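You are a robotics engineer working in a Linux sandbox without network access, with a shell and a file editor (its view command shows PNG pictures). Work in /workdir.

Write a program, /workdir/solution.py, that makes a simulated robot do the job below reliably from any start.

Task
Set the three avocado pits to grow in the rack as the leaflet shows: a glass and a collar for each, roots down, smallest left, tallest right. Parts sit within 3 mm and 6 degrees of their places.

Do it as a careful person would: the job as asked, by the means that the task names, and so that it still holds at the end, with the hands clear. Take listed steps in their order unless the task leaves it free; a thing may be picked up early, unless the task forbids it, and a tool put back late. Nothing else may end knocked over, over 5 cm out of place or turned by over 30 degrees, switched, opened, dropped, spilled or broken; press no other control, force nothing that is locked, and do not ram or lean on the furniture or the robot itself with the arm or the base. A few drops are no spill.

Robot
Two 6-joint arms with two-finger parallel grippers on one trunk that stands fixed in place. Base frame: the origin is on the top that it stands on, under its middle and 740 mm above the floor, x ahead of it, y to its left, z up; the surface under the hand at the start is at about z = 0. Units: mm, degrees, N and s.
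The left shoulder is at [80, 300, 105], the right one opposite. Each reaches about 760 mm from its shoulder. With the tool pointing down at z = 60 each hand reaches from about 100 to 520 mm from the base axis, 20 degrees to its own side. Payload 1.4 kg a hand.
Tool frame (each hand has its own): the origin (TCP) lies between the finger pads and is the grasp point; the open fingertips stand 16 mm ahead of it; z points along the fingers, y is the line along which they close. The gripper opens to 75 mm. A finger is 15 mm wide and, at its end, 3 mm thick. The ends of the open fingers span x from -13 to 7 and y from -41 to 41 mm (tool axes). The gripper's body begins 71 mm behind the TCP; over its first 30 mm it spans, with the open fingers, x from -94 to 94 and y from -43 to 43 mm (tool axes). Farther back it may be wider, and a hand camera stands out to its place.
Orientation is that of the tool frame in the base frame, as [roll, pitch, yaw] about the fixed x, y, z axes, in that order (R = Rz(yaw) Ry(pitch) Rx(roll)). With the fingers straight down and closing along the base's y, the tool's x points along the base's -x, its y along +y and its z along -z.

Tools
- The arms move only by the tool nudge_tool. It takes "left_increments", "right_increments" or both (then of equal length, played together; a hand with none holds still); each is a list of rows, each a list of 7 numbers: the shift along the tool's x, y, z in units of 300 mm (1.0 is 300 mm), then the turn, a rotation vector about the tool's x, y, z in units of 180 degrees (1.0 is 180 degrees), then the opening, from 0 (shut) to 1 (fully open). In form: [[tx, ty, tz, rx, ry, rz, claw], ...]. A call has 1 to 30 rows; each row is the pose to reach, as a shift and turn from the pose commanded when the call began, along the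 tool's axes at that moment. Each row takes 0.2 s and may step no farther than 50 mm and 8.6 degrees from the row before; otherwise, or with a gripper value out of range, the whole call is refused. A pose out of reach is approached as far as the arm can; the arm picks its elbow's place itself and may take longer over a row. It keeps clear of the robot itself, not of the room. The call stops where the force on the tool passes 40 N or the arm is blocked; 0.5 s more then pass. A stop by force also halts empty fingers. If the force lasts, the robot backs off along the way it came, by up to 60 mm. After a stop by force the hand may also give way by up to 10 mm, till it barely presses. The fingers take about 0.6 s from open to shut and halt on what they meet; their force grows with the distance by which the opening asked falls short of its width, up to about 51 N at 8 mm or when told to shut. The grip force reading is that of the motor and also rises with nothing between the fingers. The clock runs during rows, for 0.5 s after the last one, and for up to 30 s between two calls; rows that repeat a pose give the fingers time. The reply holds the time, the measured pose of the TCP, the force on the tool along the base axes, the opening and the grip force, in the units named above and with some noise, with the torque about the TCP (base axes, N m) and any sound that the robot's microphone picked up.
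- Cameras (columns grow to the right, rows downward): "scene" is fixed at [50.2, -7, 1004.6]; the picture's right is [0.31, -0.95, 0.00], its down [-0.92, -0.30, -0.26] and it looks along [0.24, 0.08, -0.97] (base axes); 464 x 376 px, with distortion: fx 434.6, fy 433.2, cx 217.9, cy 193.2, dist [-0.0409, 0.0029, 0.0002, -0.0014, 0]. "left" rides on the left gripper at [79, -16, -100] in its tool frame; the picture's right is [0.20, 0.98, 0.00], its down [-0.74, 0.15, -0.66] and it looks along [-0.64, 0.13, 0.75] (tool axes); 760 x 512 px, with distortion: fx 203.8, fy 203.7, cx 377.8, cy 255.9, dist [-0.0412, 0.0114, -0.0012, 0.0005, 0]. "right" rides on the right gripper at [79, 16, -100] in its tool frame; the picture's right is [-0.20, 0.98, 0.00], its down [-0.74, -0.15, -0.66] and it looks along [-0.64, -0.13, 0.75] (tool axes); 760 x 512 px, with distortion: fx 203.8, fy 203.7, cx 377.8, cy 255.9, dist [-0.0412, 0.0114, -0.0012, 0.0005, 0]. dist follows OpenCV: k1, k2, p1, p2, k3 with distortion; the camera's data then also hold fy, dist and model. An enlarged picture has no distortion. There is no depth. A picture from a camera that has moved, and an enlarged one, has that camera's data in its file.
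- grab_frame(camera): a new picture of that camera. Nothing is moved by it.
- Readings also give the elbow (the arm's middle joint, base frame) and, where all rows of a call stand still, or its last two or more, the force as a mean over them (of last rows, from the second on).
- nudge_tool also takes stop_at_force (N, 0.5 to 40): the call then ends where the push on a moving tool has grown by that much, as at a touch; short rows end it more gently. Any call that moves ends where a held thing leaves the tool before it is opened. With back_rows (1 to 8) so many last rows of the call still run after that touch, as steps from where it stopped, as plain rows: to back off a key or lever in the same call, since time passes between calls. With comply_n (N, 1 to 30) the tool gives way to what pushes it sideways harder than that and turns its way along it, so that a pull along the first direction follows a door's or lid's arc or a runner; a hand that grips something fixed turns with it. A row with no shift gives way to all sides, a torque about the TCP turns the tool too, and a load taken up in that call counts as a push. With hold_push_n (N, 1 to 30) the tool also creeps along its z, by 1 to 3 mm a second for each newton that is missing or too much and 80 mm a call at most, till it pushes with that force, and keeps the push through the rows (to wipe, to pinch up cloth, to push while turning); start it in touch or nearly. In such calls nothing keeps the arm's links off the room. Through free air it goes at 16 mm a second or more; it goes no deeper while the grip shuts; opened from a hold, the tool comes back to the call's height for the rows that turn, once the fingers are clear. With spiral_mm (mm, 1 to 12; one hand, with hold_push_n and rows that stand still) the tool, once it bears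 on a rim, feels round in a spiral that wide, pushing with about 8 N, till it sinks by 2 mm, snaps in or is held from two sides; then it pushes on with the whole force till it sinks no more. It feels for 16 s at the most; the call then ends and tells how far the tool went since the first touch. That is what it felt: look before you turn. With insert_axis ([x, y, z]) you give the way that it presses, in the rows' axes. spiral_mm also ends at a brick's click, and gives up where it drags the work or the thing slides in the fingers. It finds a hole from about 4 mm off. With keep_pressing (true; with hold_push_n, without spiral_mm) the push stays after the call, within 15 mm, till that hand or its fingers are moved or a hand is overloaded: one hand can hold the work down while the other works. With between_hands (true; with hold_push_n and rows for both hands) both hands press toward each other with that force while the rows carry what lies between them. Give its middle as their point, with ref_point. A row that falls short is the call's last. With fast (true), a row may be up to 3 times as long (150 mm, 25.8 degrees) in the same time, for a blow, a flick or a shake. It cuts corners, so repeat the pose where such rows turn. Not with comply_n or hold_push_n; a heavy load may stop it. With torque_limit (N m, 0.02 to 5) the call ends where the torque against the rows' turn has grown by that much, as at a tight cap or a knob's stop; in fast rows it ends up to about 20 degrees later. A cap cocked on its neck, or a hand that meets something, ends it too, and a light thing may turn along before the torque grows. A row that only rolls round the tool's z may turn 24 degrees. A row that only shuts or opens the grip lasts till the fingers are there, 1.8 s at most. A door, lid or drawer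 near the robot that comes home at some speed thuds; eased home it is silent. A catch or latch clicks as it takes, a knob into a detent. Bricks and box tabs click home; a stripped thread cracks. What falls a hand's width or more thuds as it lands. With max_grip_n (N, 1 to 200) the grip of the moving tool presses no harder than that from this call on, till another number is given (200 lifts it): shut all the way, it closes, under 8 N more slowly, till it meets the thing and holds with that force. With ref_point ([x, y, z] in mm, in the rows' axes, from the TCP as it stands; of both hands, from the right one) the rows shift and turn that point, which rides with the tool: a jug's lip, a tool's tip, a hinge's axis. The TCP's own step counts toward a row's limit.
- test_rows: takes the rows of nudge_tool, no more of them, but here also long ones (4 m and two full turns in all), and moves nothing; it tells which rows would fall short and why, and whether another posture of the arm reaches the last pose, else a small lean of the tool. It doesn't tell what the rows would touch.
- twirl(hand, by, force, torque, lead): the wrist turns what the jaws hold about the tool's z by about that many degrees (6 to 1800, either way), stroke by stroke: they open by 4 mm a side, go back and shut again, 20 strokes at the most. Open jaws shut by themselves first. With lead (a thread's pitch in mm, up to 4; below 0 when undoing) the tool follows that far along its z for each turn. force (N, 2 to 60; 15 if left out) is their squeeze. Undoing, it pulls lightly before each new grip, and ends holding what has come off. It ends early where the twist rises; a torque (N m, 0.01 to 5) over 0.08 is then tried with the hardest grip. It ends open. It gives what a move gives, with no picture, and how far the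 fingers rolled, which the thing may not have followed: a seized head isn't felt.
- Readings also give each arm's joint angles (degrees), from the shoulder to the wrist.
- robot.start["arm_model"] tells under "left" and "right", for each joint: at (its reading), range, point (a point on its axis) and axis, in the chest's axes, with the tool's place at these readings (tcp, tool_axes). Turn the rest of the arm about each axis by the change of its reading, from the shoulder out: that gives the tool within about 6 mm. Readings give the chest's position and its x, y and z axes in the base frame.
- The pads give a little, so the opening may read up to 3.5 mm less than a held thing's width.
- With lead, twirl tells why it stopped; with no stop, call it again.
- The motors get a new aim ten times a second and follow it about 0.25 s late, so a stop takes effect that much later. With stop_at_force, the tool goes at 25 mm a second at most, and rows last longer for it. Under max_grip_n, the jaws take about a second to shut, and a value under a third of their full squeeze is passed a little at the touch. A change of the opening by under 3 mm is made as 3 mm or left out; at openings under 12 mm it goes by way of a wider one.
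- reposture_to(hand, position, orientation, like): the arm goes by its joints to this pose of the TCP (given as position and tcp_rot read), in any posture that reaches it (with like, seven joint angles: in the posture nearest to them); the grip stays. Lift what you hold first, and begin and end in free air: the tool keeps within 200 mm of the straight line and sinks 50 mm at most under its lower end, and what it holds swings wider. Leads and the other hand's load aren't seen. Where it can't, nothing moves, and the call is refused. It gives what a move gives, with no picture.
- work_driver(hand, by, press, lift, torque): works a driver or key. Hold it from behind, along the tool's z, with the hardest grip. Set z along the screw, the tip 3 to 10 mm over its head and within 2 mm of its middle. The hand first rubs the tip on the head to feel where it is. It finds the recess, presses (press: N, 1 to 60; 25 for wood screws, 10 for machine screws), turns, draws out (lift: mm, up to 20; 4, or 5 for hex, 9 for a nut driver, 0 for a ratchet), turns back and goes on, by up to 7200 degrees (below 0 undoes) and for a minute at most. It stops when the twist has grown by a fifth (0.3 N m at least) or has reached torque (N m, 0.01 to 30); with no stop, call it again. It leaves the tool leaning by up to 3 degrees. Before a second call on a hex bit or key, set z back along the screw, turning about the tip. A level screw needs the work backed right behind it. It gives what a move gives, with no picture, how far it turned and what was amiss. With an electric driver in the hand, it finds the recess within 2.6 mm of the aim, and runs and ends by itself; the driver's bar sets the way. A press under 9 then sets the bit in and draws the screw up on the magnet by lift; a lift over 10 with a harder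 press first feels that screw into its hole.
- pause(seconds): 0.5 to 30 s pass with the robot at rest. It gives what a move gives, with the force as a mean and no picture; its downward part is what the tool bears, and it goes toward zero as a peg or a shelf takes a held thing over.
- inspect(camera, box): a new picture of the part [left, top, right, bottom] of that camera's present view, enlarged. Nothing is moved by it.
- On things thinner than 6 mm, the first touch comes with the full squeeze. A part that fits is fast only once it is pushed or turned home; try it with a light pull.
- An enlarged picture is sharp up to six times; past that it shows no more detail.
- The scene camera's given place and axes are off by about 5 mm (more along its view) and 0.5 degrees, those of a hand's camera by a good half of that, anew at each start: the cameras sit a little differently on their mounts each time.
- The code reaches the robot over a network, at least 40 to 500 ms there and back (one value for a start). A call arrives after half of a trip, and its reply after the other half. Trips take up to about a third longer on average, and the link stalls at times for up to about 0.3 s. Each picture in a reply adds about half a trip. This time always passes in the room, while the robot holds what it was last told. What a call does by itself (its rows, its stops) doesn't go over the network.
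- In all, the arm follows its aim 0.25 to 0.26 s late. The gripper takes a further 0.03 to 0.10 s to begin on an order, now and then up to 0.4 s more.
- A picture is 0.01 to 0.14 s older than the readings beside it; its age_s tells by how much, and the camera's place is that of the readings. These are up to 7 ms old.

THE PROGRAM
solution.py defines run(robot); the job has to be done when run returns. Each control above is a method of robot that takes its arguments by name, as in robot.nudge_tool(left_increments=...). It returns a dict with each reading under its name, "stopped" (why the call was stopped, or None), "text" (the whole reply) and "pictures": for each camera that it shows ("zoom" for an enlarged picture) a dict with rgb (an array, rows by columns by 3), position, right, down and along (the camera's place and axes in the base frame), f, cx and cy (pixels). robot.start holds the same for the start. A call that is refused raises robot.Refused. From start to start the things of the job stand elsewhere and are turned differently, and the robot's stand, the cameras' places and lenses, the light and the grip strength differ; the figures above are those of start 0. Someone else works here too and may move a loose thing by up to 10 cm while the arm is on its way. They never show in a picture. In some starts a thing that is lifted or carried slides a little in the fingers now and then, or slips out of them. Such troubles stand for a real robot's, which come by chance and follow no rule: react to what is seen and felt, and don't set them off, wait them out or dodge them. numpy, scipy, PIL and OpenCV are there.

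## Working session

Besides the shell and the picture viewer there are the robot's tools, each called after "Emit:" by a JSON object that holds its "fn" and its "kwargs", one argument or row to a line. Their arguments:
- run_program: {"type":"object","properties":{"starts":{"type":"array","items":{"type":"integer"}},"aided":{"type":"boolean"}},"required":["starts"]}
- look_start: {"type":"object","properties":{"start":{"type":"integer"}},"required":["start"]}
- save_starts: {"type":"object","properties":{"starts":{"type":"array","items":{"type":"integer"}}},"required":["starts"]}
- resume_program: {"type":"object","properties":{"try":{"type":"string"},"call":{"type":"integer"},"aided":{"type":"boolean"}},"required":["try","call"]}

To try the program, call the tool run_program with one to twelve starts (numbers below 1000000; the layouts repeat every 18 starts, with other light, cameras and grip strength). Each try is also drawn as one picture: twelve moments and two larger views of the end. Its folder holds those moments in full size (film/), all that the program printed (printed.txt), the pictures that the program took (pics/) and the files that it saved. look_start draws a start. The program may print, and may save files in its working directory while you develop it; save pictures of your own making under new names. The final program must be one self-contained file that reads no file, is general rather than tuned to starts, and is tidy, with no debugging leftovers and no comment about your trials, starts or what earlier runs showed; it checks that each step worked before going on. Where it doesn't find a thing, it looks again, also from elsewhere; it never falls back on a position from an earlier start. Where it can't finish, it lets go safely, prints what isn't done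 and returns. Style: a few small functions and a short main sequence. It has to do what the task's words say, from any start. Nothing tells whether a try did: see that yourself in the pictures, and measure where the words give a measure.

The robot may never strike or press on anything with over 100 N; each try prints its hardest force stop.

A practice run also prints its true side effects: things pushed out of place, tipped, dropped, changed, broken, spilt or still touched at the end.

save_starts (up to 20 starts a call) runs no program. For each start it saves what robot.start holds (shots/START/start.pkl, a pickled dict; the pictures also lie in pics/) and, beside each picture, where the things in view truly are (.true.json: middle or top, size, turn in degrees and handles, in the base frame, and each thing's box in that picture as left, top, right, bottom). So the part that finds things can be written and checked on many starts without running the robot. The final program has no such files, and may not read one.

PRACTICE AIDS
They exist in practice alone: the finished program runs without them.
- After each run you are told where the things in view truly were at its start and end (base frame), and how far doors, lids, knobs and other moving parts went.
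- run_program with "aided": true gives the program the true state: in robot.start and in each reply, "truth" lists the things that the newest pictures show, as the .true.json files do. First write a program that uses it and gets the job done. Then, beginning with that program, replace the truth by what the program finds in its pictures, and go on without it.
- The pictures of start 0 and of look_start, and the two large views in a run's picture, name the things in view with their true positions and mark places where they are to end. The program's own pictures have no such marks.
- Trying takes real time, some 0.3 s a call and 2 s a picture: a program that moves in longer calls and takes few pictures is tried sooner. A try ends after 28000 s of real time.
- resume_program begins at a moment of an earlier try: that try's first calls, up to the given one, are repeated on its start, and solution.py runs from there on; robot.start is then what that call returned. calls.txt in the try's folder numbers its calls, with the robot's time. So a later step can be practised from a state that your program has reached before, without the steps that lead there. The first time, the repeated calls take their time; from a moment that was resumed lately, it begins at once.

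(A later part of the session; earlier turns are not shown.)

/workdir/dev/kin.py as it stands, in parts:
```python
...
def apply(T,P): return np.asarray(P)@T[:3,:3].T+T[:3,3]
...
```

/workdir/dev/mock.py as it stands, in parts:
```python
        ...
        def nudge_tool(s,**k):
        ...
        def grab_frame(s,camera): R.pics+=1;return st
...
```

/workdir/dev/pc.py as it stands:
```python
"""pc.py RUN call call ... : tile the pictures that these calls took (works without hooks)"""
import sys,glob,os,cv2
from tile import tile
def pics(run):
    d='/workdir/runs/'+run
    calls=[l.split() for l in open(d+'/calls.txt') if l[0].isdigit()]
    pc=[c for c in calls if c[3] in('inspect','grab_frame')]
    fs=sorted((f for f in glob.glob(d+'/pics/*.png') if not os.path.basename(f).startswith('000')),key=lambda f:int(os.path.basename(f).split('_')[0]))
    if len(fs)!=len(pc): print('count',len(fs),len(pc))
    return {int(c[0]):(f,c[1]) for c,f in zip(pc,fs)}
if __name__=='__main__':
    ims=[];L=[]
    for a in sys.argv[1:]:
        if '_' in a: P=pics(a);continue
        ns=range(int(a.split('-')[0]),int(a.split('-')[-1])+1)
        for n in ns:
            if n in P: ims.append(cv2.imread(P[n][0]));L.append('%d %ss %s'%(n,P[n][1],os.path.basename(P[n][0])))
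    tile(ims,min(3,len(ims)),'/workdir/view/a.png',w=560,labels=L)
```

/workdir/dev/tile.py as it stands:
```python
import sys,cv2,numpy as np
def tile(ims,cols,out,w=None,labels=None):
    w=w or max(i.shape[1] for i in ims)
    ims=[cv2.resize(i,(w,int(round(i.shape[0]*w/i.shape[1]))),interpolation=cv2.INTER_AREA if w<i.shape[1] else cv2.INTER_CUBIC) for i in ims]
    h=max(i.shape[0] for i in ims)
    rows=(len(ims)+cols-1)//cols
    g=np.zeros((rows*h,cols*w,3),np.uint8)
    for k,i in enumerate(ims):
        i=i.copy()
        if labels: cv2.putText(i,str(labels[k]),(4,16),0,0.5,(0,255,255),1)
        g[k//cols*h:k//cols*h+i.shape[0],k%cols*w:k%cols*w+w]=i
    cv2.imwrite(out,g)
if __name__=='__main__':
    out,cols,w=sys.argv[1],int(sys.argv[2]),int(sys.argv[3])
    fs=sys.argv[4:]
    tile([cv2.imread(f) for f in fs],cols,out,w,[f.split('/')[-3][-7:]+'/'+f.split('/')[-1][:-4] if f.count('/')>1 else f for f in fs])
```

View /workdir/view/a.png

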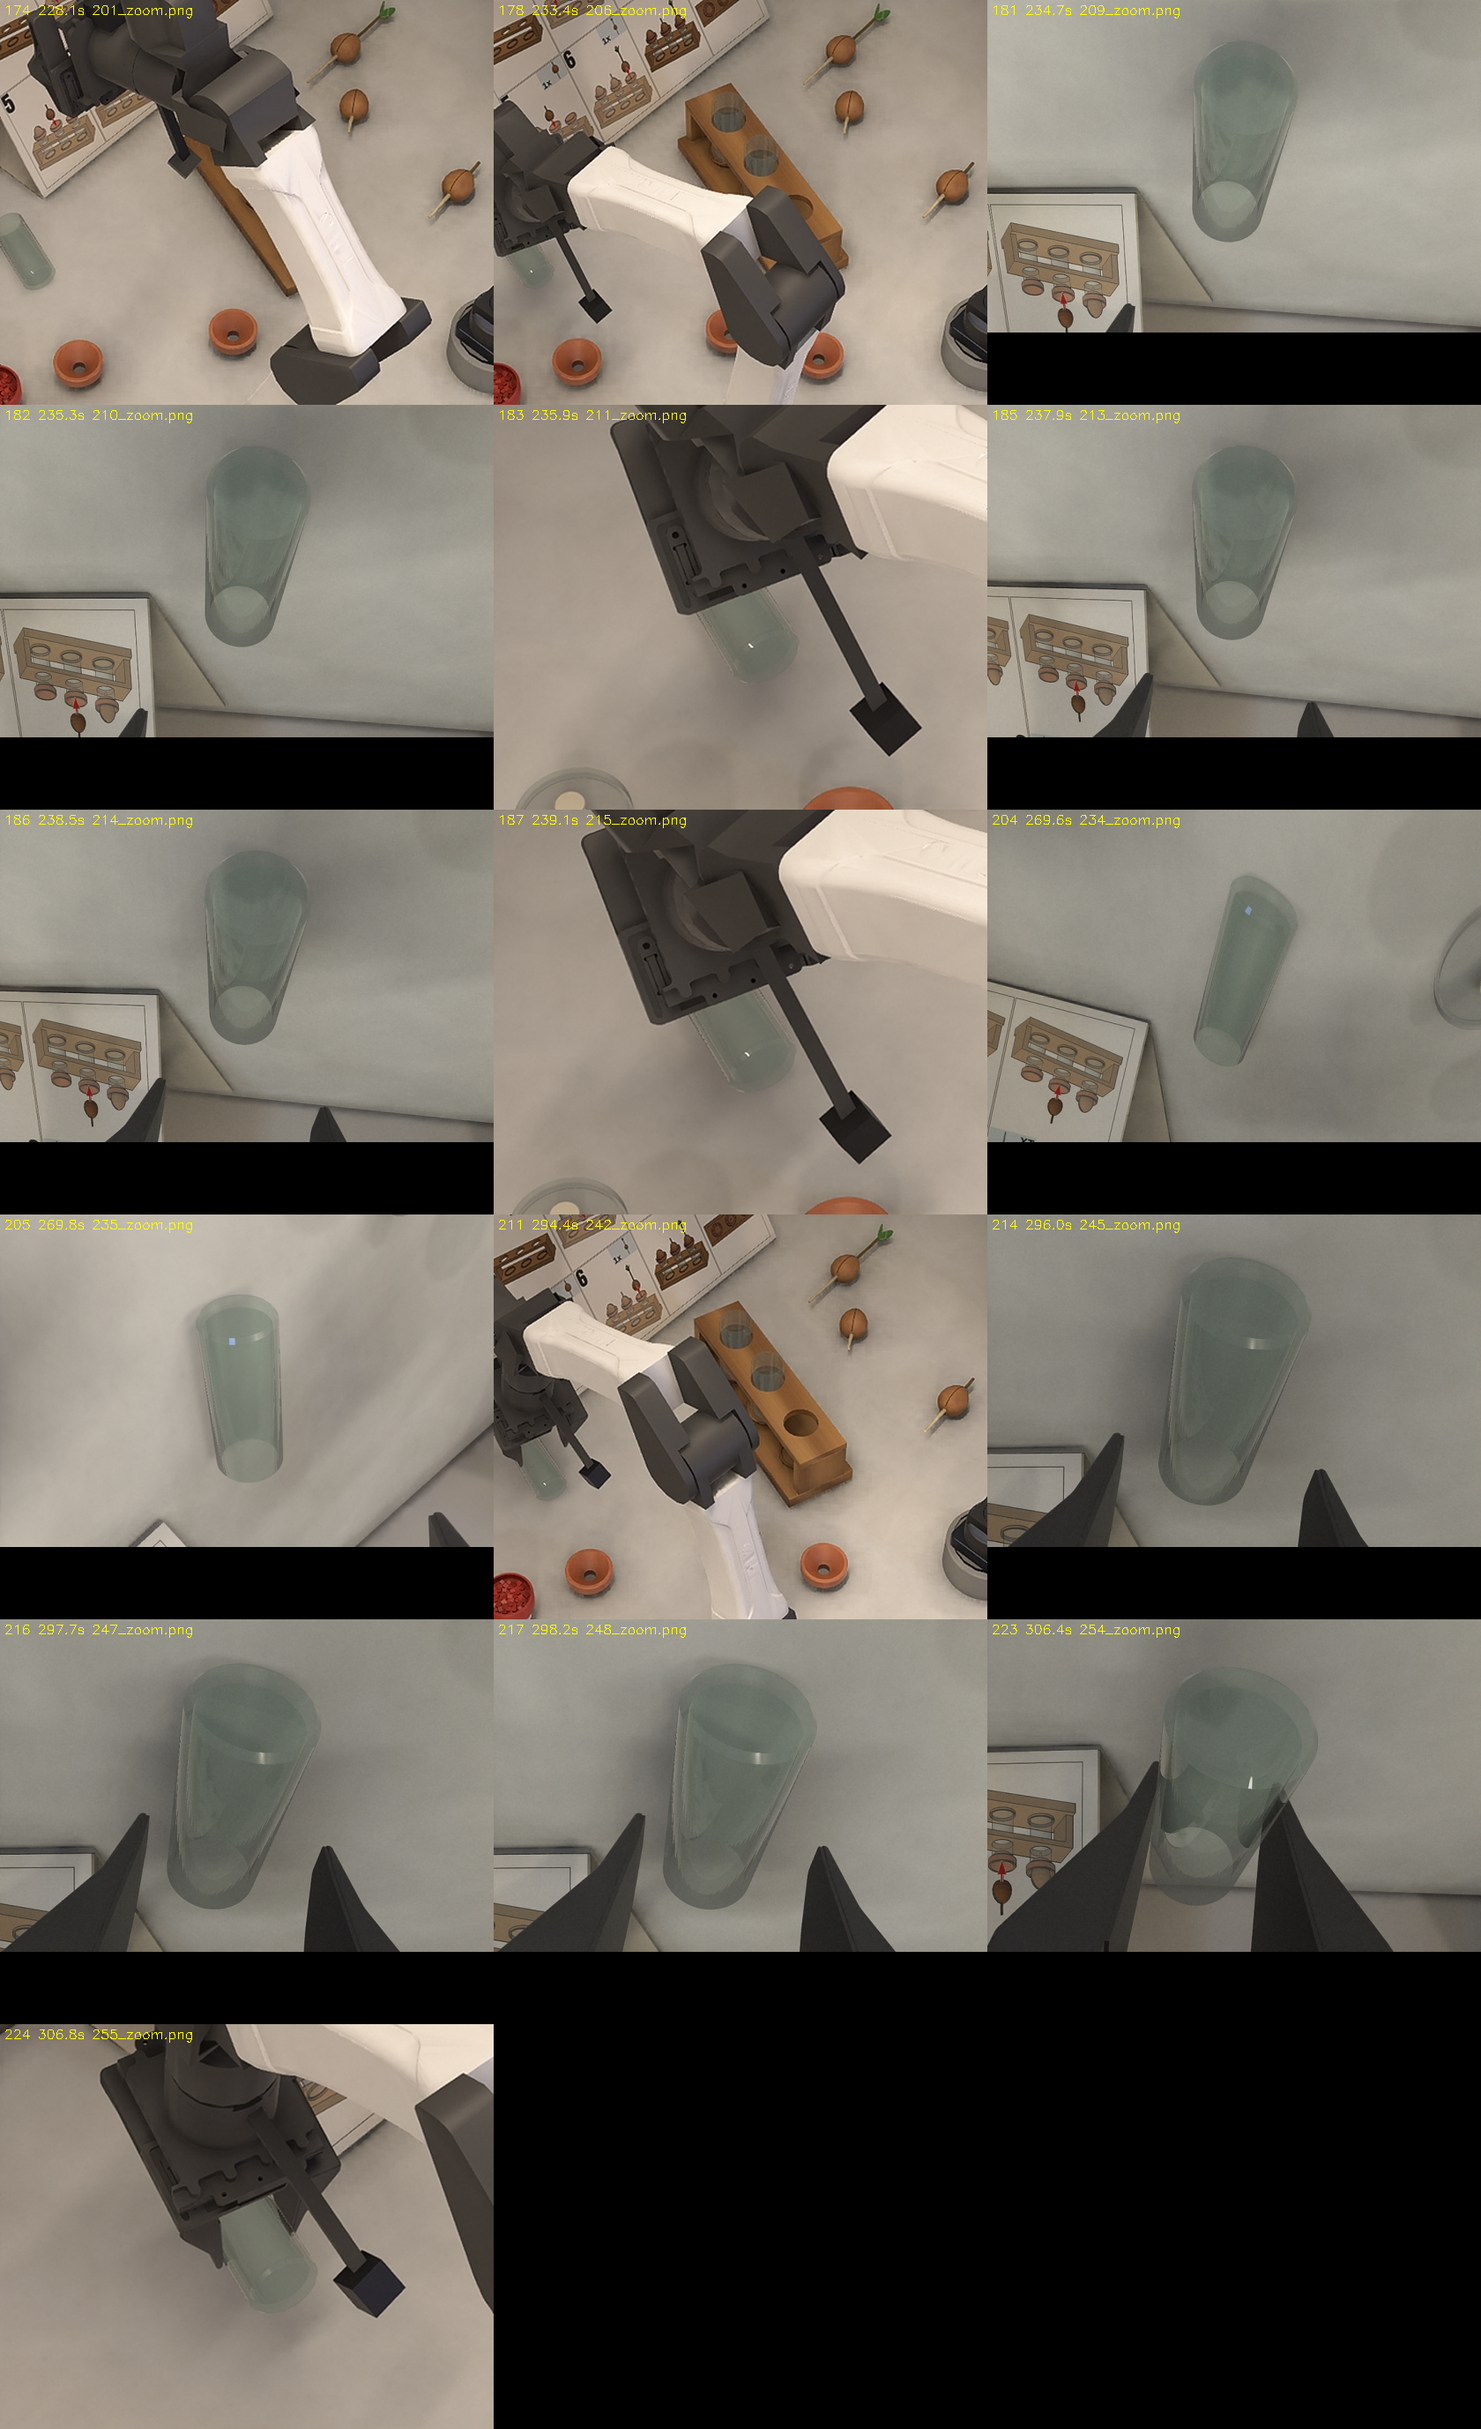

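```bash
cd /workdir/dev; awk '$1>=300 && $1<=440{printf "%s:%s%s ", $1,$2,substr($4,1,1)}' ../runs/036_start14124/calls.txt
```

```text
300:408.0i 301:408.8i 302:409.2i 303:409.4i 304:409.8i 305:410.2i 306:414.2n 307:417.0n 308:417.2i 309:418.0i 310:418.4i 311:418.8i 312:419.1i 313:419.4i 314:421.1n 315:421.2i 316:422.9n 317:424.0n 318:425.1n 319:426.1n 320:427.2n 321:429.5n 322:431.4n 323:431.5i 324:431.9i 325:434.5n 326:437.9n 327:438.1i 328:438.6i 329:439.2i 330:440.7n 331:440.9i 332:441.4i 333:442.1i 334:443.4n 335:444.4n 336:445.5n 337:446.9n 338:448.7n 339:450.6n 340:450.8i 341:451.3i 342:451.8i 343:452.1i 344:452.7i 345:453.2i 346:453.6i 347:453.8i 348:454.2i 349:454.6i 350:454.8i 351:455.1i 352:455.5i 353:458.9n 354:461.6n 355:461.7i 356:462.6i 357:464.5n 358:464.6i 359:466.3n 360:467.4n 361:468.5n 362:470.7n 363:472.6n 364:472.8i 365:473.1i 366:475.6n 367:479.5n 368:479.7i 369:480.2i 370:480.7i 371:482.2n 372:483.3n 373:484.4n 374:484.6i 375:485.1i 376:485.6i 377:486.9n 378:488.2n 379:490.0n 380:491.9n 381:492.0i 382:492.6i 383:493.1i 384:493.4i 385:494.1i 386:494.4i 387:494.7i 388:494.9i 389:495.3i 390:495.6i 391:495.9i 392:496.2i 393:496.6i 394:500.6n 395:504.9n 396:505.0i 397:505.5i 398:505.9i 399:506.2i 400:506.4i 401:506.8i 402:507.0i 403:508.6n 404:508.8i 405:510.2n 406:511.3n 407:513.9n 408:515.8n 409:515.9i 410:516.3i 411:522.7n 412:526.5n 413:526.7i 414:527.2i 415:527.5i 416:527.8i 417:528.3i 418:528.7i 419:530.1n 420:530.2i 421:530.7i 422:531.2i 423:532.4n 424:533.5n 425:534.5n 426:537.0n 427:537.1i 428:537.6i 429:538.0i 430:539.2n 431:540.2n 432:541.3n 433:542.3n 434:543.8n 435:544.9n 436:546.5n 437:548.2n 438:548.3i 439:548.8i 440:549.3i 
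```

```bash
cd /workdir/dev; awk '$1>=440 && $1<=490{printf "%s:%s%s ", $1,$2,substr($4,1,1)}' ../runs/036_start14124/calls.txt; sed -i 's/w=560/w=480/' pc.py; python3 pc.py 036_start14124 420-422 427-429 438-441
```

```text
440:549.3i 441:549.5i 442:550.3i 443:550.7i 444:551.1i 445:551.7i 446:552.2i 447:555.8n 448:559.9n 449:563.6n 450:567.3n 451:567.5i 452:567.8g 453:568.0i 454:568.4g 455:568.7i 456:569.0g 457:572.6i 458:572.9i 459:575.0i 460:575.2i 461:575.6i 462:575.8i 463:579.2i 464:579.4i 465:583.4n 466:585.9n 467:586.0i 468:586.4g 469:586.6i 470:587.0g 471:587.3i 472:587.6g 473:594.0i 474:594.3i 475:596.4i 476:598.1i 477:598.3i 478:599.6i 479:599.8i 480:603.2n 481:603.3i 482:603.7g 483:603.9i 484:604.3g 485:604.5i 486:604.8g 487:611.1i 488:612.4i 489:613.3i 490:614.0i 
```

View /workdir/view/a.png

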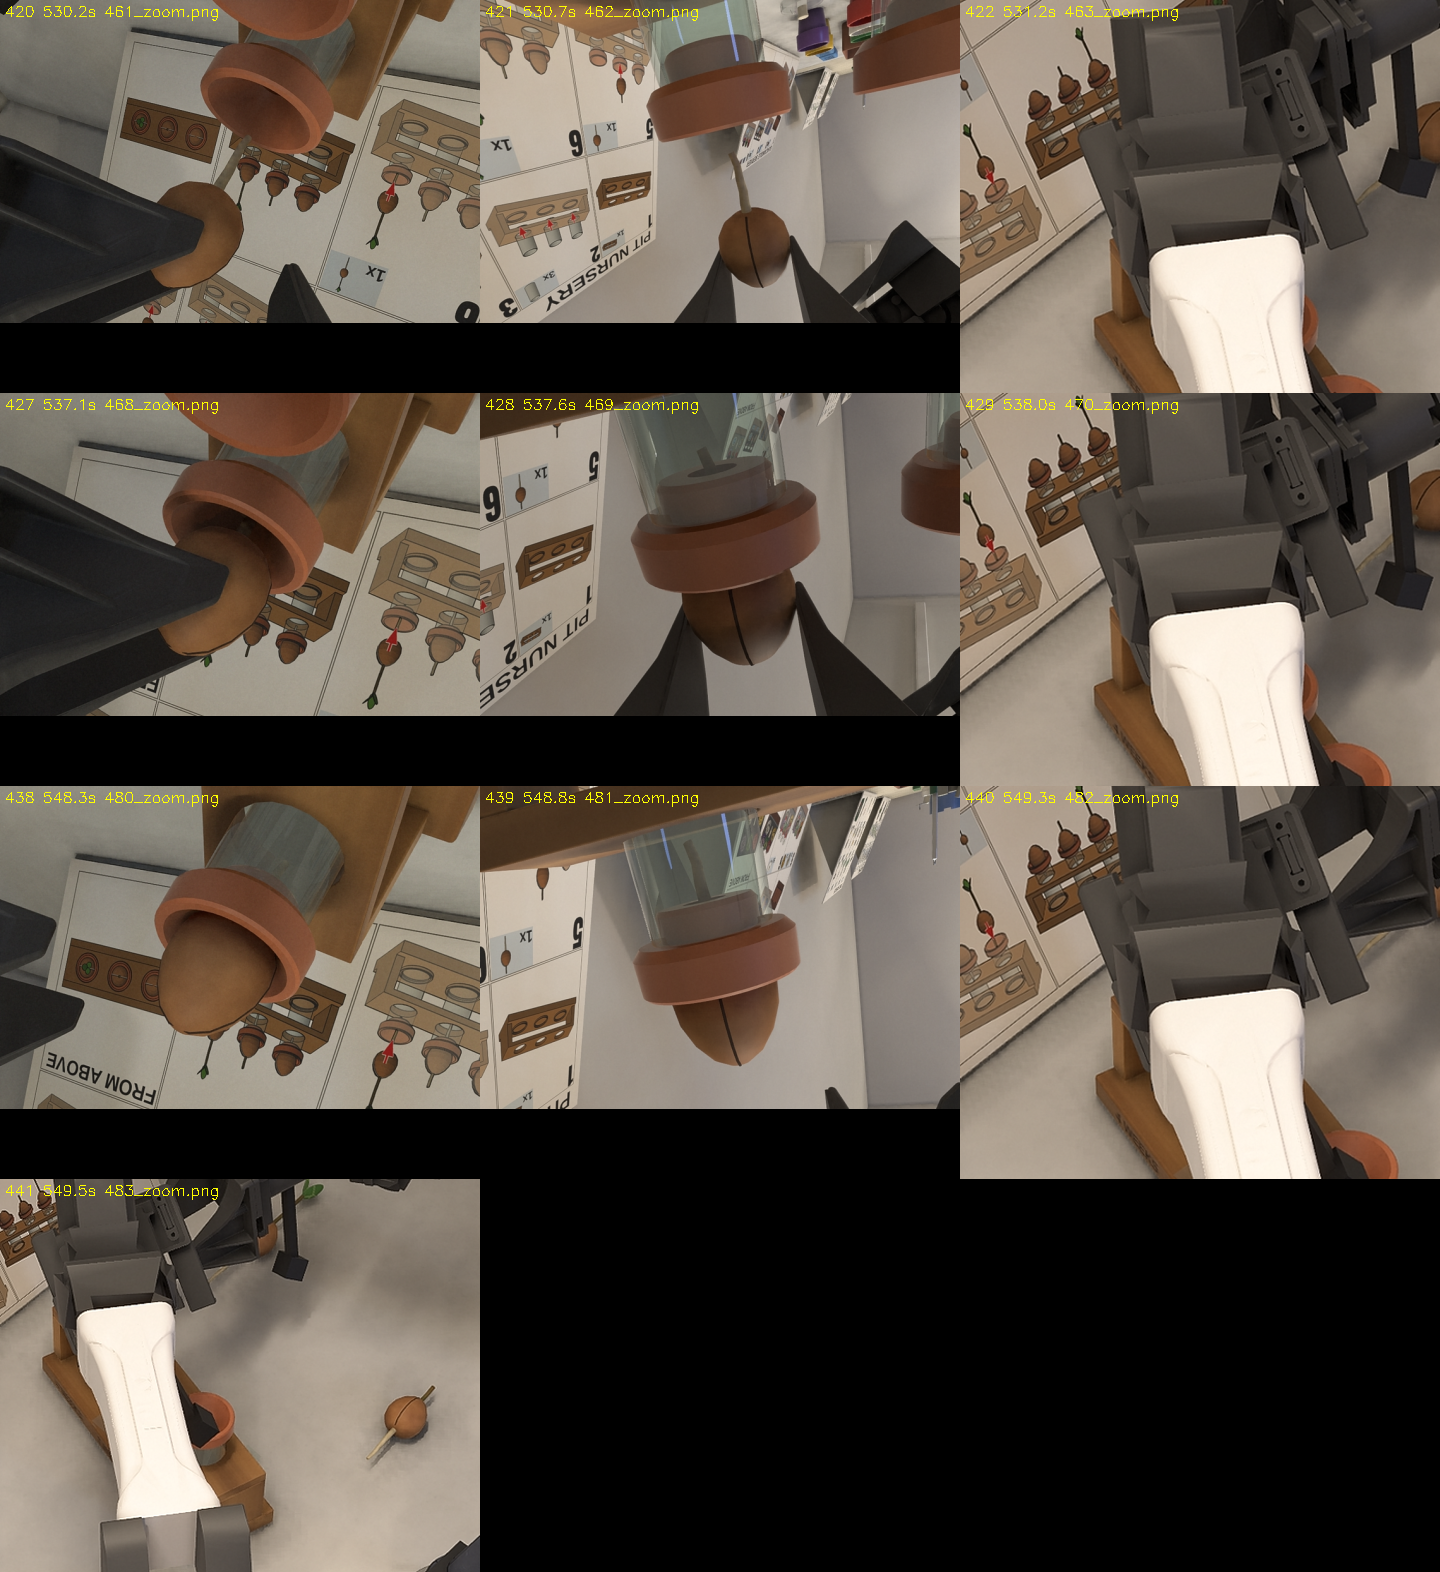

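```bash
cd /workdir/dev; python3 pc.py 036_start19169 578 579 583-585 590-592
```

```text
(no output)
```

View /workdir/view/a.png

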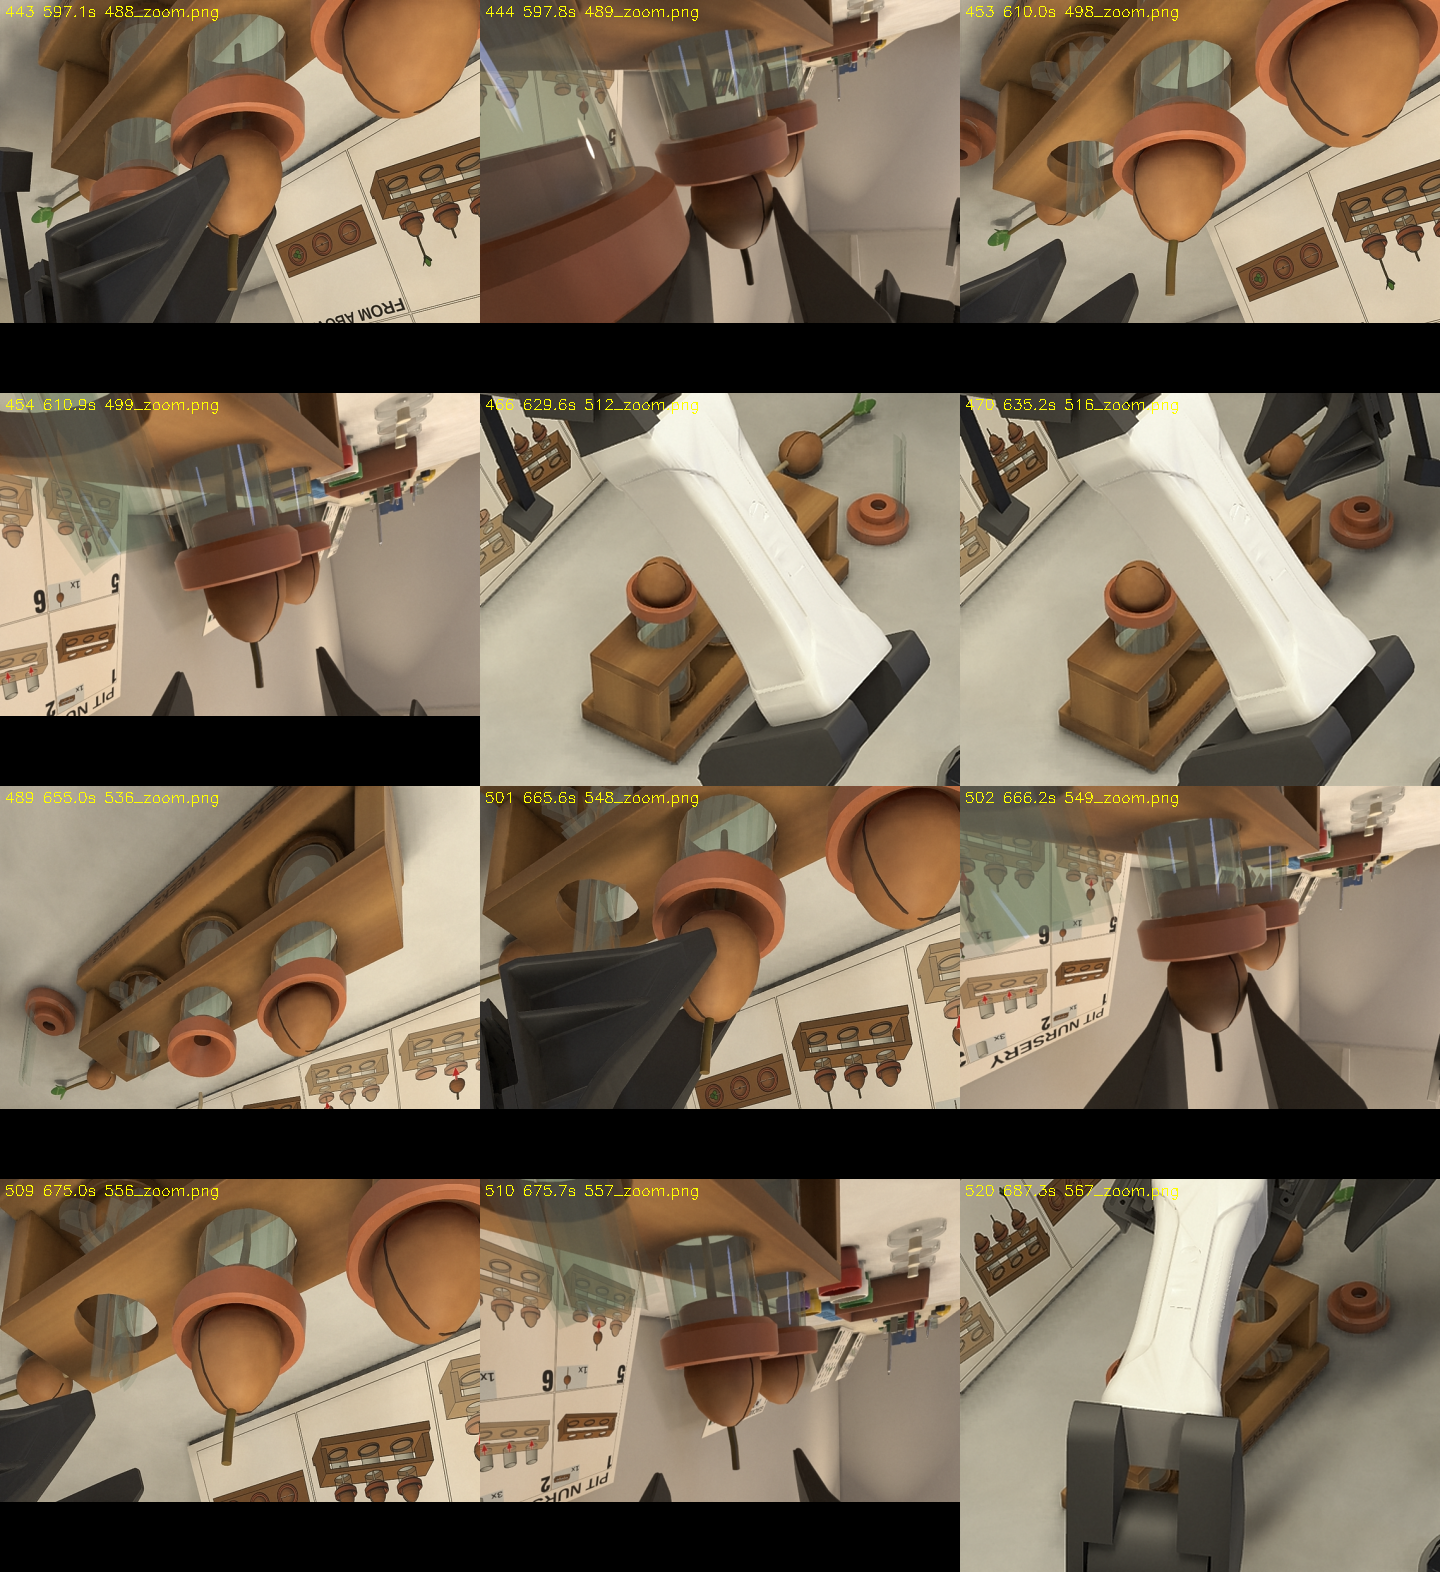

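```bash
cd /workdir/dev; python3 pc.py 036_start19169 443 444 453 454 466 470 489 501 502 509 510 520
```

```text
(no output)
```

View /workdir/view/a.png

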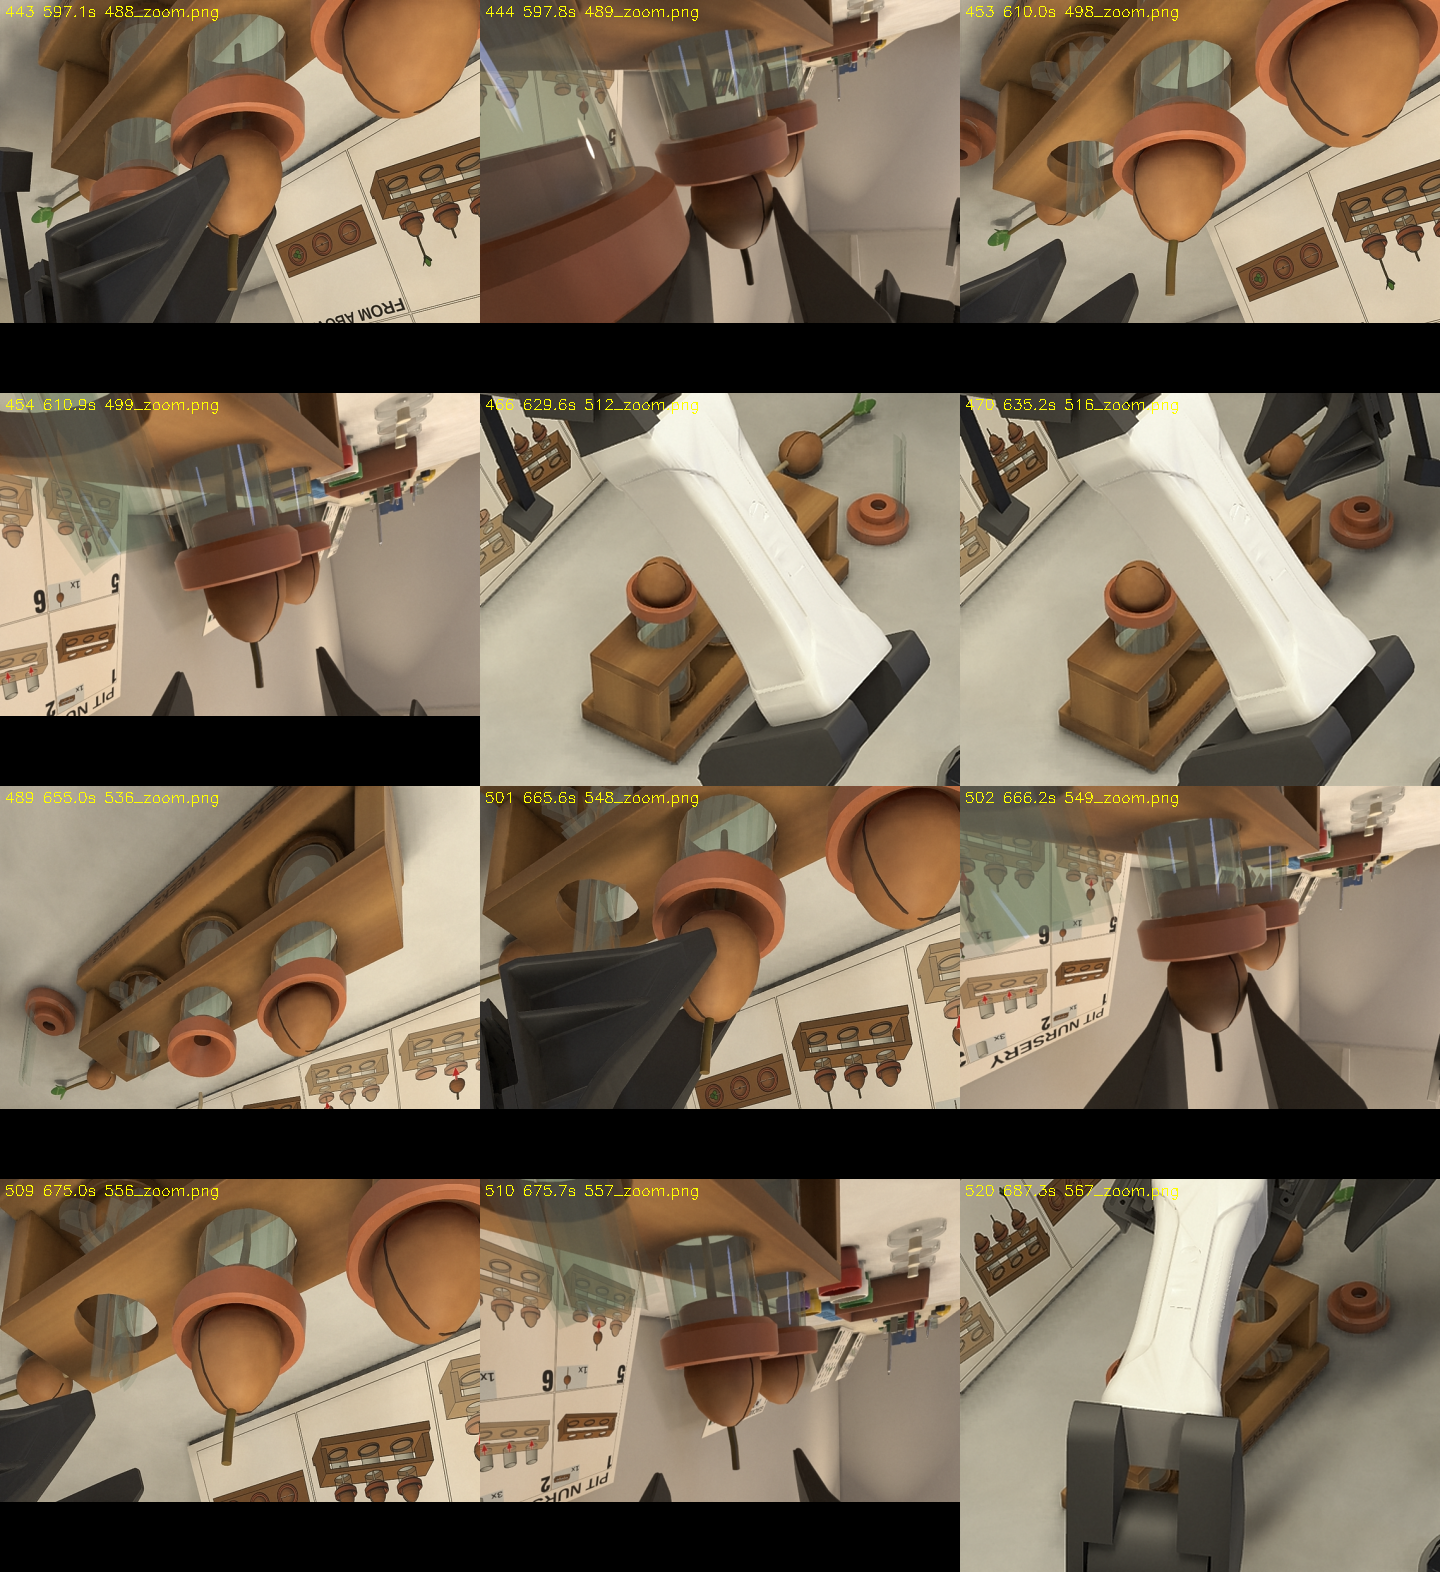

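```bash
cd /workdir; cat > solution.py <<'E'
def run(robot):
    print(robot.start.get('text','')[:1500])
    for c in ('left','right'):
        r = robot.grab_frame(camera=c)
        print([(t['name'][:10], t['centre'], t.get('tilt')) for t in r['truth'] if any(k in t['name'] for k in ('glass','collar','rack','avocado'))])
    print(r['truth'][0])
E
```

```text
(no output)
```

Emit:
{"fn": "resume_program", "kwargs": {
  "try": "036_start14124",
  "call": 435,
  "aided": true
}}

```text
start 14124: the program ran to its end; ended at 545 s after 2 calls; force stops 0; side effects: nursery collar1 on the floor; nursery glass0 broken; nursery pit0 is still touched; picture: runs/037_start14124/film.png
truly, at the start (base frame, mm): sprouting rack middle [328.0, 22.0, 41.0], turned 163.0 degrees; tall glass middle [366.0, 198.0, 45.0], turned 25.0 degrees; pit collar middle [127.0, 140.0, 12.0], turned -133.0 degrees; tall glass middle [437.0, 231.0, 45.0], turned 46.0 degrees; pit collar middle [221.0, 184.0, 12.0], turned -17.0 degrees; tall glass middle [493.0, 338.0, 45.0], turned -104.0 degrees; pit collar middle [314.0, 331.0, 12.0], turned -112.0 degrees; split avocado pit middle [342.0, -154.0, 17.0], turned 49.0 degrees; budding avocado pit middle [172.0, -146.0, 17.0], turned 22.0 degrees; leafy avocado pit middle [423.0, -241.0, 17.0], turned 51.0 degrees; red cup middle [342.0, 424.0, 23.0], turned -90.0 degrees; cup lid middle [432.0, 420.0, 11.0], turned -90.0 degrees; cup lid middle [252.0, 416.0, 11.0], turned -90.0 degrees; purple cup middle [432.0, 513.0, 23.0], turned -90.0 degrees; white cup middle [342.0, 513.0, 23.0], turned -90.0 degrees; cup lid middle [252.0, 509.0, 11.0], turned -90.0 degrees
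truly, at the end (base frame, mm): sprouting rack middle [326.0, 20.0, 41.0], turned 165.0 degrees; tall glass middle [-8653.0, 1754.0, -60695.0], turned -39.0 degrees; pit collar middle [251.0, 42.0, 113.0], turned -145.0 degrees; tall glass middle [251.0, 41.0, 65.0], turned 80.0 degrees; tall glass middle [401.0, -1.0, 65.0], turned -165.0 degrees; pit collar middle [402.0, -1.0, 113.0], turned 121.0 degrees; split avocado pit middle [403.0, 0.0, 120.0], turned 73.0 degrees; budding avocado pit middle [172.0, -146.0, 17.0], turned 22.0 degrees; leafy avocado pit middle [423.0, -241.0, 17.0], turned 51.0 degrees; pit nursery leaflet middle [628.0, -7.0, 133.0], turned -88.0 degrees; red cup middle [342.0, 424.0, 23.0], turned -90.0 degrees; cup lid middle [252.0, 416.0, 11.0], turned -90.0 degrees; cup lid middle [432.0, 420.0, 11.0], turned -90.0 degrees
time_s: 544.9
left_position: [299.1, 51.0, 238.2]
left_tcp_rot: [-149.6, 45.2, 164.4]
left_contact_force: [-1.1, 0.5, 0.8]
left_ft_torque: [0.0, 0.0, 0.02]
left_finger_gap: 68.2
left_grip_force: 0.0
left_joint angles: [37.5, -17.3, 0.0, 107.4, 38.7, 76.0, 15.7]
left_elbow: [14.0, 336.0, 357.0]
right_position: [393.6, -6.6, 152.1]
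right_tcp_rot: [-172.0, 84.6, -98.5]
right_contact_force: [0.5, -0.3, 1.5]
right_ft_torque: [-0.02, -0.02, 0.03]
right_finger_gap: 35.4
right_grip_force: 13.4
right_joint angles: [25.8, 4.5, 0.0, 134.9, -41.5, 42.5, -6.6]
right_elbow: [97.0, -282.1, 368.0]
right joints allow a turn about the tool's z of: [120.0, -110.0]
chest position: [-0.0, 0.0, 105.0]
chest axes: [[1.0, 0.0, 0.0], [0.0, 1.0, 0.0], [0.0, 0.0, 1.0]]
heard: crash, thud
[('sprouting ', [326.0, 20.0, 41.0], 0), ('tall glass', [-8653.0, 1754.0, -60695.0], 7), ('pit collar', [251.0, 42.0, 113.0], 0), ('tall glass', [251.0, 41.0, 65.0], 0), ('pit collar', [-133.0, 2790.0, -713.0], 25), ('tall glass', [401.0, -1.0, 65.0], 1), ('pit collar', [402.0, -1.0, 113.0], 1), ('split avoc', [403.0, 0.0, 120.0], 2), ('budding av', [172.0, -146.0, 17.0], 90), ('leafy avoc', [423.0, -241.0, 17.0], 90)]
[('sprouting ', [326.0, 20.0, 41.0], 0), ('tall glass', [-8653.0, 1754.0, -60695.0], 7), ('pit collar', [251.0, 42.0, 113.0], 0), ('tall glass', [251.0, 41.0, 65.0], 0), ('pit collar', [29.0, 2888.0, -722.0], 29), ('tall glass', [401.0, -1.0, 65.0], 1), ('pit collar', [402.0, -1.0, 113.0], 1), ('split avoc', [403.0, 0.0, 120.0], 2), ('budding av', [172.0, -146.0, 17.0], 90), ('leafy avoc', [423.0, -241.0, 17.0], 90)]
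{'name': 'sprouting rack', 'centre': [326.0, 20.0, 41.0], 'size': [260.0, 90.0, 82.0], 'yaw': 165.0, 'tilt': 0, 'foot_top_z': [0.0, 82.0]}
```

```bash
cd /workdir; cat > solution.py <<'E'
import numpy as np
from scipy.spatial.transform import Rotation as R
def run(robot):
    s=robot.start
    def show(r): print(r['time_s'],r['right_position'],r['right_tcp_rot'],r['right_contact_force'],r['right_finger_gap'],r.get('heard'))
    def tr():
        r = robot.grab_frame(camera='left')
        print([(t['name'][:8], t['centre'], t['yaw'], t.get('tilt')) for t in r['truth'] if any(k in t['name'] for k in ('glass','collar','rack','split'))])
    show(s); tr()
    for i in range(10):
        d=R.from_euler('xyz',s['right_tcp_rot'],degrees=True).inv().apply([0,0,-0.75])/300
        s=robot.nudge_tool(right_increments=[list(d)+[0,0,0,0]]*2); show(s)
    tr()
E
```

```text
(no output)
```

Emit:
{"fn": "resume_program", "kwargs": {
  "try": "036_start14124",
  "call": 433,
  "aided": true
}}

```text
start 14124: the program ran to its end; ended at 553 s after 12 calls; force stops 0; side effects: nursery glass0 broken; nursery collar1 broken; nursery pit0 is still touched; picture: runs/038_start14124/film.png
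truly, at the start (base frame, mm): sprouting rack middle [328.0, 22.0, 41.0], turned 163.0 degrees; tall glass middle [366.0, 198.0, 45.0], turned 25.0 degrees; pit collar middle [127.0, 140.0, 12.0], turned -133.0 degrees; tall glass middle [437.0, 231.0, 45.0], turned 46.0 degrees; pit collar middle [221.0, 184.0, 12.0], turned -17.0 degrees; tall glass middle [493.0, 338.0, 45.0], turned -104.0 degrees; pit collar middle [314.0, 331.0, 12.0], turned -112.0 degrees; split avocado pit middle [342.0, -154.0, 17.0], turned 49.0 degrees; budding avocado pit middle [172.0, -146.0, 17.0], turned 22.0 degrees; leafy avocado pit middle [423.0, -241.0, 17.0], turned 51.0 degrees; red cup middle [342.0, 424.0, 23.0], turned -90.0 degrees; cup lid middle [432.0, 420.0, 11.0], turned -90.0 degrees; cup lid middle [252.0, 416.0, 11.0], turned -90.0 degrees; purple cup middle [432.0, 513.0, 23.0], turned -90.0 degrees; white cup middle [342.0, 513.0, 23.0], turned -90.0 degrees; cup lid middle [252.0, 509.0, 11.0], turned -90.0 degrees
truly, at the end (base frame, mm): sprouting rack middle [326.0, 20.0, 41.0], turned 165.0 degrees; tall glass middle [-8653.0, 1754.0, -60695.0], turned -39.0 degrees; pit collar middle [251.0, 41.0, 113.0], turned -147.0 degrees; tall glass middle [250.0, 40.0, 65.0], turned 79.0 degrees; tall glass middle [402.0, -1.0, 65.0], turned -164.0 degrees; pit collar middle [403.0, 0.0, 113.0], turned 123.0 degrees; split avocado pit middle [403.0, 0.0, 120.0], turned 74.0 degrees; budding avocado pit middle [172.0, -146.0, 17.0], turned 22.0 degrees; leafy avocado pit middle [423.0, -241.0, 17.0], turned 51.0 degrees; pit nursery leaflet middle [628.0, -7.0, 133.0], turned -88.0 degrees; red cup middle [342.0, 424.0, 23.0], turned -90.0 degrees; cup lid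 middle [252.0, 416.0, 11.0], turned -90.0 degrees; cup lid middle [432.0, 420.0, 11.0], turned -90.0 degrees
542.3 [394.1, -6.9, 155.9] [179.8, 84.2, -106.5] [-0.4, -0.4, -0.3] 35.4 None
[('sproutin', [328.0, 22.0, 41.0], 163.0, 0), ('tall gla', [329.0, 22.0, 65.0], -43.0, 0), ('pit coll', [254.0, 44.0, 113.0], -149.0, 0), ('tall gla', [253.0, 43.0, 65.0], 78.0, 0), ('pit coll', [328.0, 22.0, 113.0], 28.0, 0), ('tall gla', [404.0, 0.0, 65.0], -165.0, 0), ('pit coll', [403.0, 0.0, 113.0], 121.0, 0), ('split av', [402.0, 0.0, 123.0], 73.0, 1)]
543.7 [394.1, -6.5, 155.4] [179.5, 84.1, -106.7] [-0.6, -0.5, -0.1] 35.4 None
544.7 [394.5, -7.3, 155.0] [179.5, 84.1, -106.8] [1.0, 0.2, 0.3] 35.4 None
545.8 [393.2, -6.6, 154.2] [179.5, 84.1, -106.7] [-0.1, -0.4, 1.3] 35.4 None
546.8 [393.4, -5.9, 153.6] [-179.3, 84.2, -105.5] [0.0, 0.6, 0.4] 35.4 None
547.9 [393.8, -6.9, 153.2] [-178.6, 84.3, -104.8] [1.2, -0.3, 1.4] 35.4 None
549.0 [393.8, -6.9, 153.2] [-178.6, 84.3, -104.9] [0.0, -0.5, 0.7] 35.4 None
550.0 [394.6, -7.3, 152.7] [-176.9, 84.4, -103.3] [0.1, -0.8, 1.0] 35.4 None
551.0 [394.1, -6.3, 153.3] [-175.2, 84.6, -101.4] [0.5, 0.0, 0.7] 35.5 crash, crash, thud
552.1 [394.3, -5.9, 152.3] [-175.5, 84.6, -101.8] [-0.6, -0.7, 1.5] 35.5 None
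553.2 [394.5, -5.6, 152.2] [-174.6, 84.6, -100.8] [0.1, -0.5, 1.1] 35.5 None
[('sproutin', [326.0, 20.0, 41.0], 165.0, 0), ('tall gla', [-8653.0, 1754.0, -60695.0], -39.0, 7), ('pit coll', [251.0, 41.0, 113.0], -147.0, 0), ('tall gla', [250.0, 40.0, 65.0], 79.0, 0), ('pit coll', [-8661.0, 4751.0, -60736.0], 83.0, 69), ('tall gla', [402.0, -1.0, 65.0], -164.0, 1), ('pit coll', [403.0, 0.0, 113.0], 123.0, 1), ('split av', [403.0, 0.0, 120.0], 74.0, 1)]
```

```bash
cd /workdir; cat > dev/xb.py <<'E'
import numpy as np
from scipy.spatial.transform import Rotation as R
class B:
    def __init__(s,robot,h='right',cam='left'): s.r=robot; s.s=robot.start; s.h=h; s.cam=cam; s.g=0
    def show(s): r=s.s; print(r['time_s'],r[s.h+'_position'],r[s.h+'_contact_force'],r[s.h+'_finger_gap'],r.get('heard') or '')
    def tr(s):
        r = s.r.grab_frame(camera=s.cam)
        print(' | '.join('%s %d,%d,%d y%d t%d'%(t['name'][:6],*t['centre'],t['yaw'],t.get('tilt')) for t in r['truth'] if any(k in t['name'] for k in ('glass','collar','rack','avoc')) and abs(t['centre'][2])>30))
    def mv(s,d,n=2):
        d=R.from_euler('xyz',s.s[s.h+'_tcp_rot'],degrees=True).inv().apply(d)/300
        s.s=s.r.nudge_tool(**{s.h+'_increments':[list(d)+[0,0,0,s.g]]*n}); s.show()
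    def wait(s,t): s.s=s.r.pause(seconds=t); s.show()
E
(cat dev/xb.py; cat <<'E'
def run(robot):
    b=B(robot); b.wait(20); b.mv([0,0,-1.5]); b.tr(); b.g=50/75; b.mv([0,0,0],5); b.wait(10); b.tr()
E
) > solution.py
```

```text
(no output)
```

Emit:
{"fn": "resume_program", "kwargs": {
  "try": "036_start14124",
  "call": 433,
  "aided": true
}}

```text
start 14124: the program ran to its end; ended at 577 s after 6 calls; force stops 0; side effects: none; picture: runs/039_start14124/film.png
truly, at the start (base frame, mm): sprouting rack middle [328.0, 22.0, 41.0], turned 163.0 degrees; tall glass middle [366.0, 198.0, 45.0], turned 25.0 degrees; pit collar middle [127.0, 140.0, 12.0], turned -133.0 degrees; tall glass middle [437.0, 231.0, 45.0], turned 46.0 degrees; pit collar middle [221.0, 184.0, 12.0], turned -17.0 degrees; tall glass middle [493.0, 338.0, 45.0], turned -104.0 degrees; pit collar middle [314.0, 331.0, 12.0], turned -112.0 degrees; split avocado pit middle [342.0, -154.0, 17.0], turned 49.0 degrees; budding avocado pit middle [172.0, -146.0, 17.0], turned 22.0 degrees; leafy avocado pit middle [423.0, -241.0, 17.0], turned 51.0 degrees; red cup middle [342.0, 424.0, 23.0], turned -90.0 degrees; cup lid middle [432.0, 420.0, 11.0], turned -90.0 degrees; cup lid middle [252.0, 416.0, 11.0], turned -90.0 degrees; purple cup middle [432.0, 513.0, 23.0], turned -90.0 degrees; white cup middle [342.0, 513.0, 23.0], turned -90.0 degrees; cup lid middle [252.0, 509.0, 11.0], turned -90.0 degrees
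truly, at the end (base frame, mm): sprouting rack middle [328.0, 22.0, 41.0], turned 163.0 degrees; tall glass middle [329.0, 22.0, 65.0], turned -43.0 degrees; pit collar middle [254.0, 44.0, 113.0], turned -149.0 degrees; tall glass middle [253.0, 43.0, 65.0], turned 78.0 degrees; pit collar middle [328.0, 22.0, 113.0], turned 28.0 degrees; tall glass middle [403.0, 0.0, 65.0], turned -165.0 degrees; pit collar middle [403.0, 0.0, 113.0], turned 121.0 degrees; split avocado pit middle [403.0, 0.0, 120.0], turned 75.0 degrees; budding avocado pit middle [172.0, -146.0, 17.0], turned 22.0 degrees; leafy avocado pit middle [423.0, -241.0, 17.0], turned 51.0 degrees; pit nursery leaflet middle [628.0, -7.0, 133.0], turned -88.0 degrees; red cup middle [342.0, 424.0, 23.0], turned -90.0 degrees; cup lid middle [252.0, 416.0, 11.0], turned -90.0 degrees; cup lid middle [432.0, 420.0, 11.0], turned -90.0 degrees
563.0 [394.7, -6.7, 156.8] [0.6, 0.1, -0.5] 35.4 
564.1 [394.2, -7.0, 155.7] [0.0, -0.2, 0.4] 35.4 
sprout 328,22,41 y163 t0 | tall g 329,22,65 y-43 t0 | pit co 254,44,113 y-149 t0 | tall g 253,43,65 y78 t0 | pit co 328,22,113 y28 t0 | tall g 404,0,65 y-165 t0 | pit co 403,0,113 y121 t0 | split  402,0,123 y73 t1
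566.2 [394.8, -6.3, 155.7] [-0.2, 0.3, 0.7] 50.4 
576.8 [394.7, -6.3, 155.3] [-0.3, 0.1, 0.3] 50.4 
sprout 328,22,41 y163 t0 | tall g 329,22,65 y-43 t0 | pit co 254,44,113 y-149 t0 | tall g 253,43,65 y78 t0 | pit co 328,22,113 y28 t0 | tall g 403,0,65 y-165 t0 | pit co 403,0,113 y121 t0 | split  403,0,120 y75 t0
```

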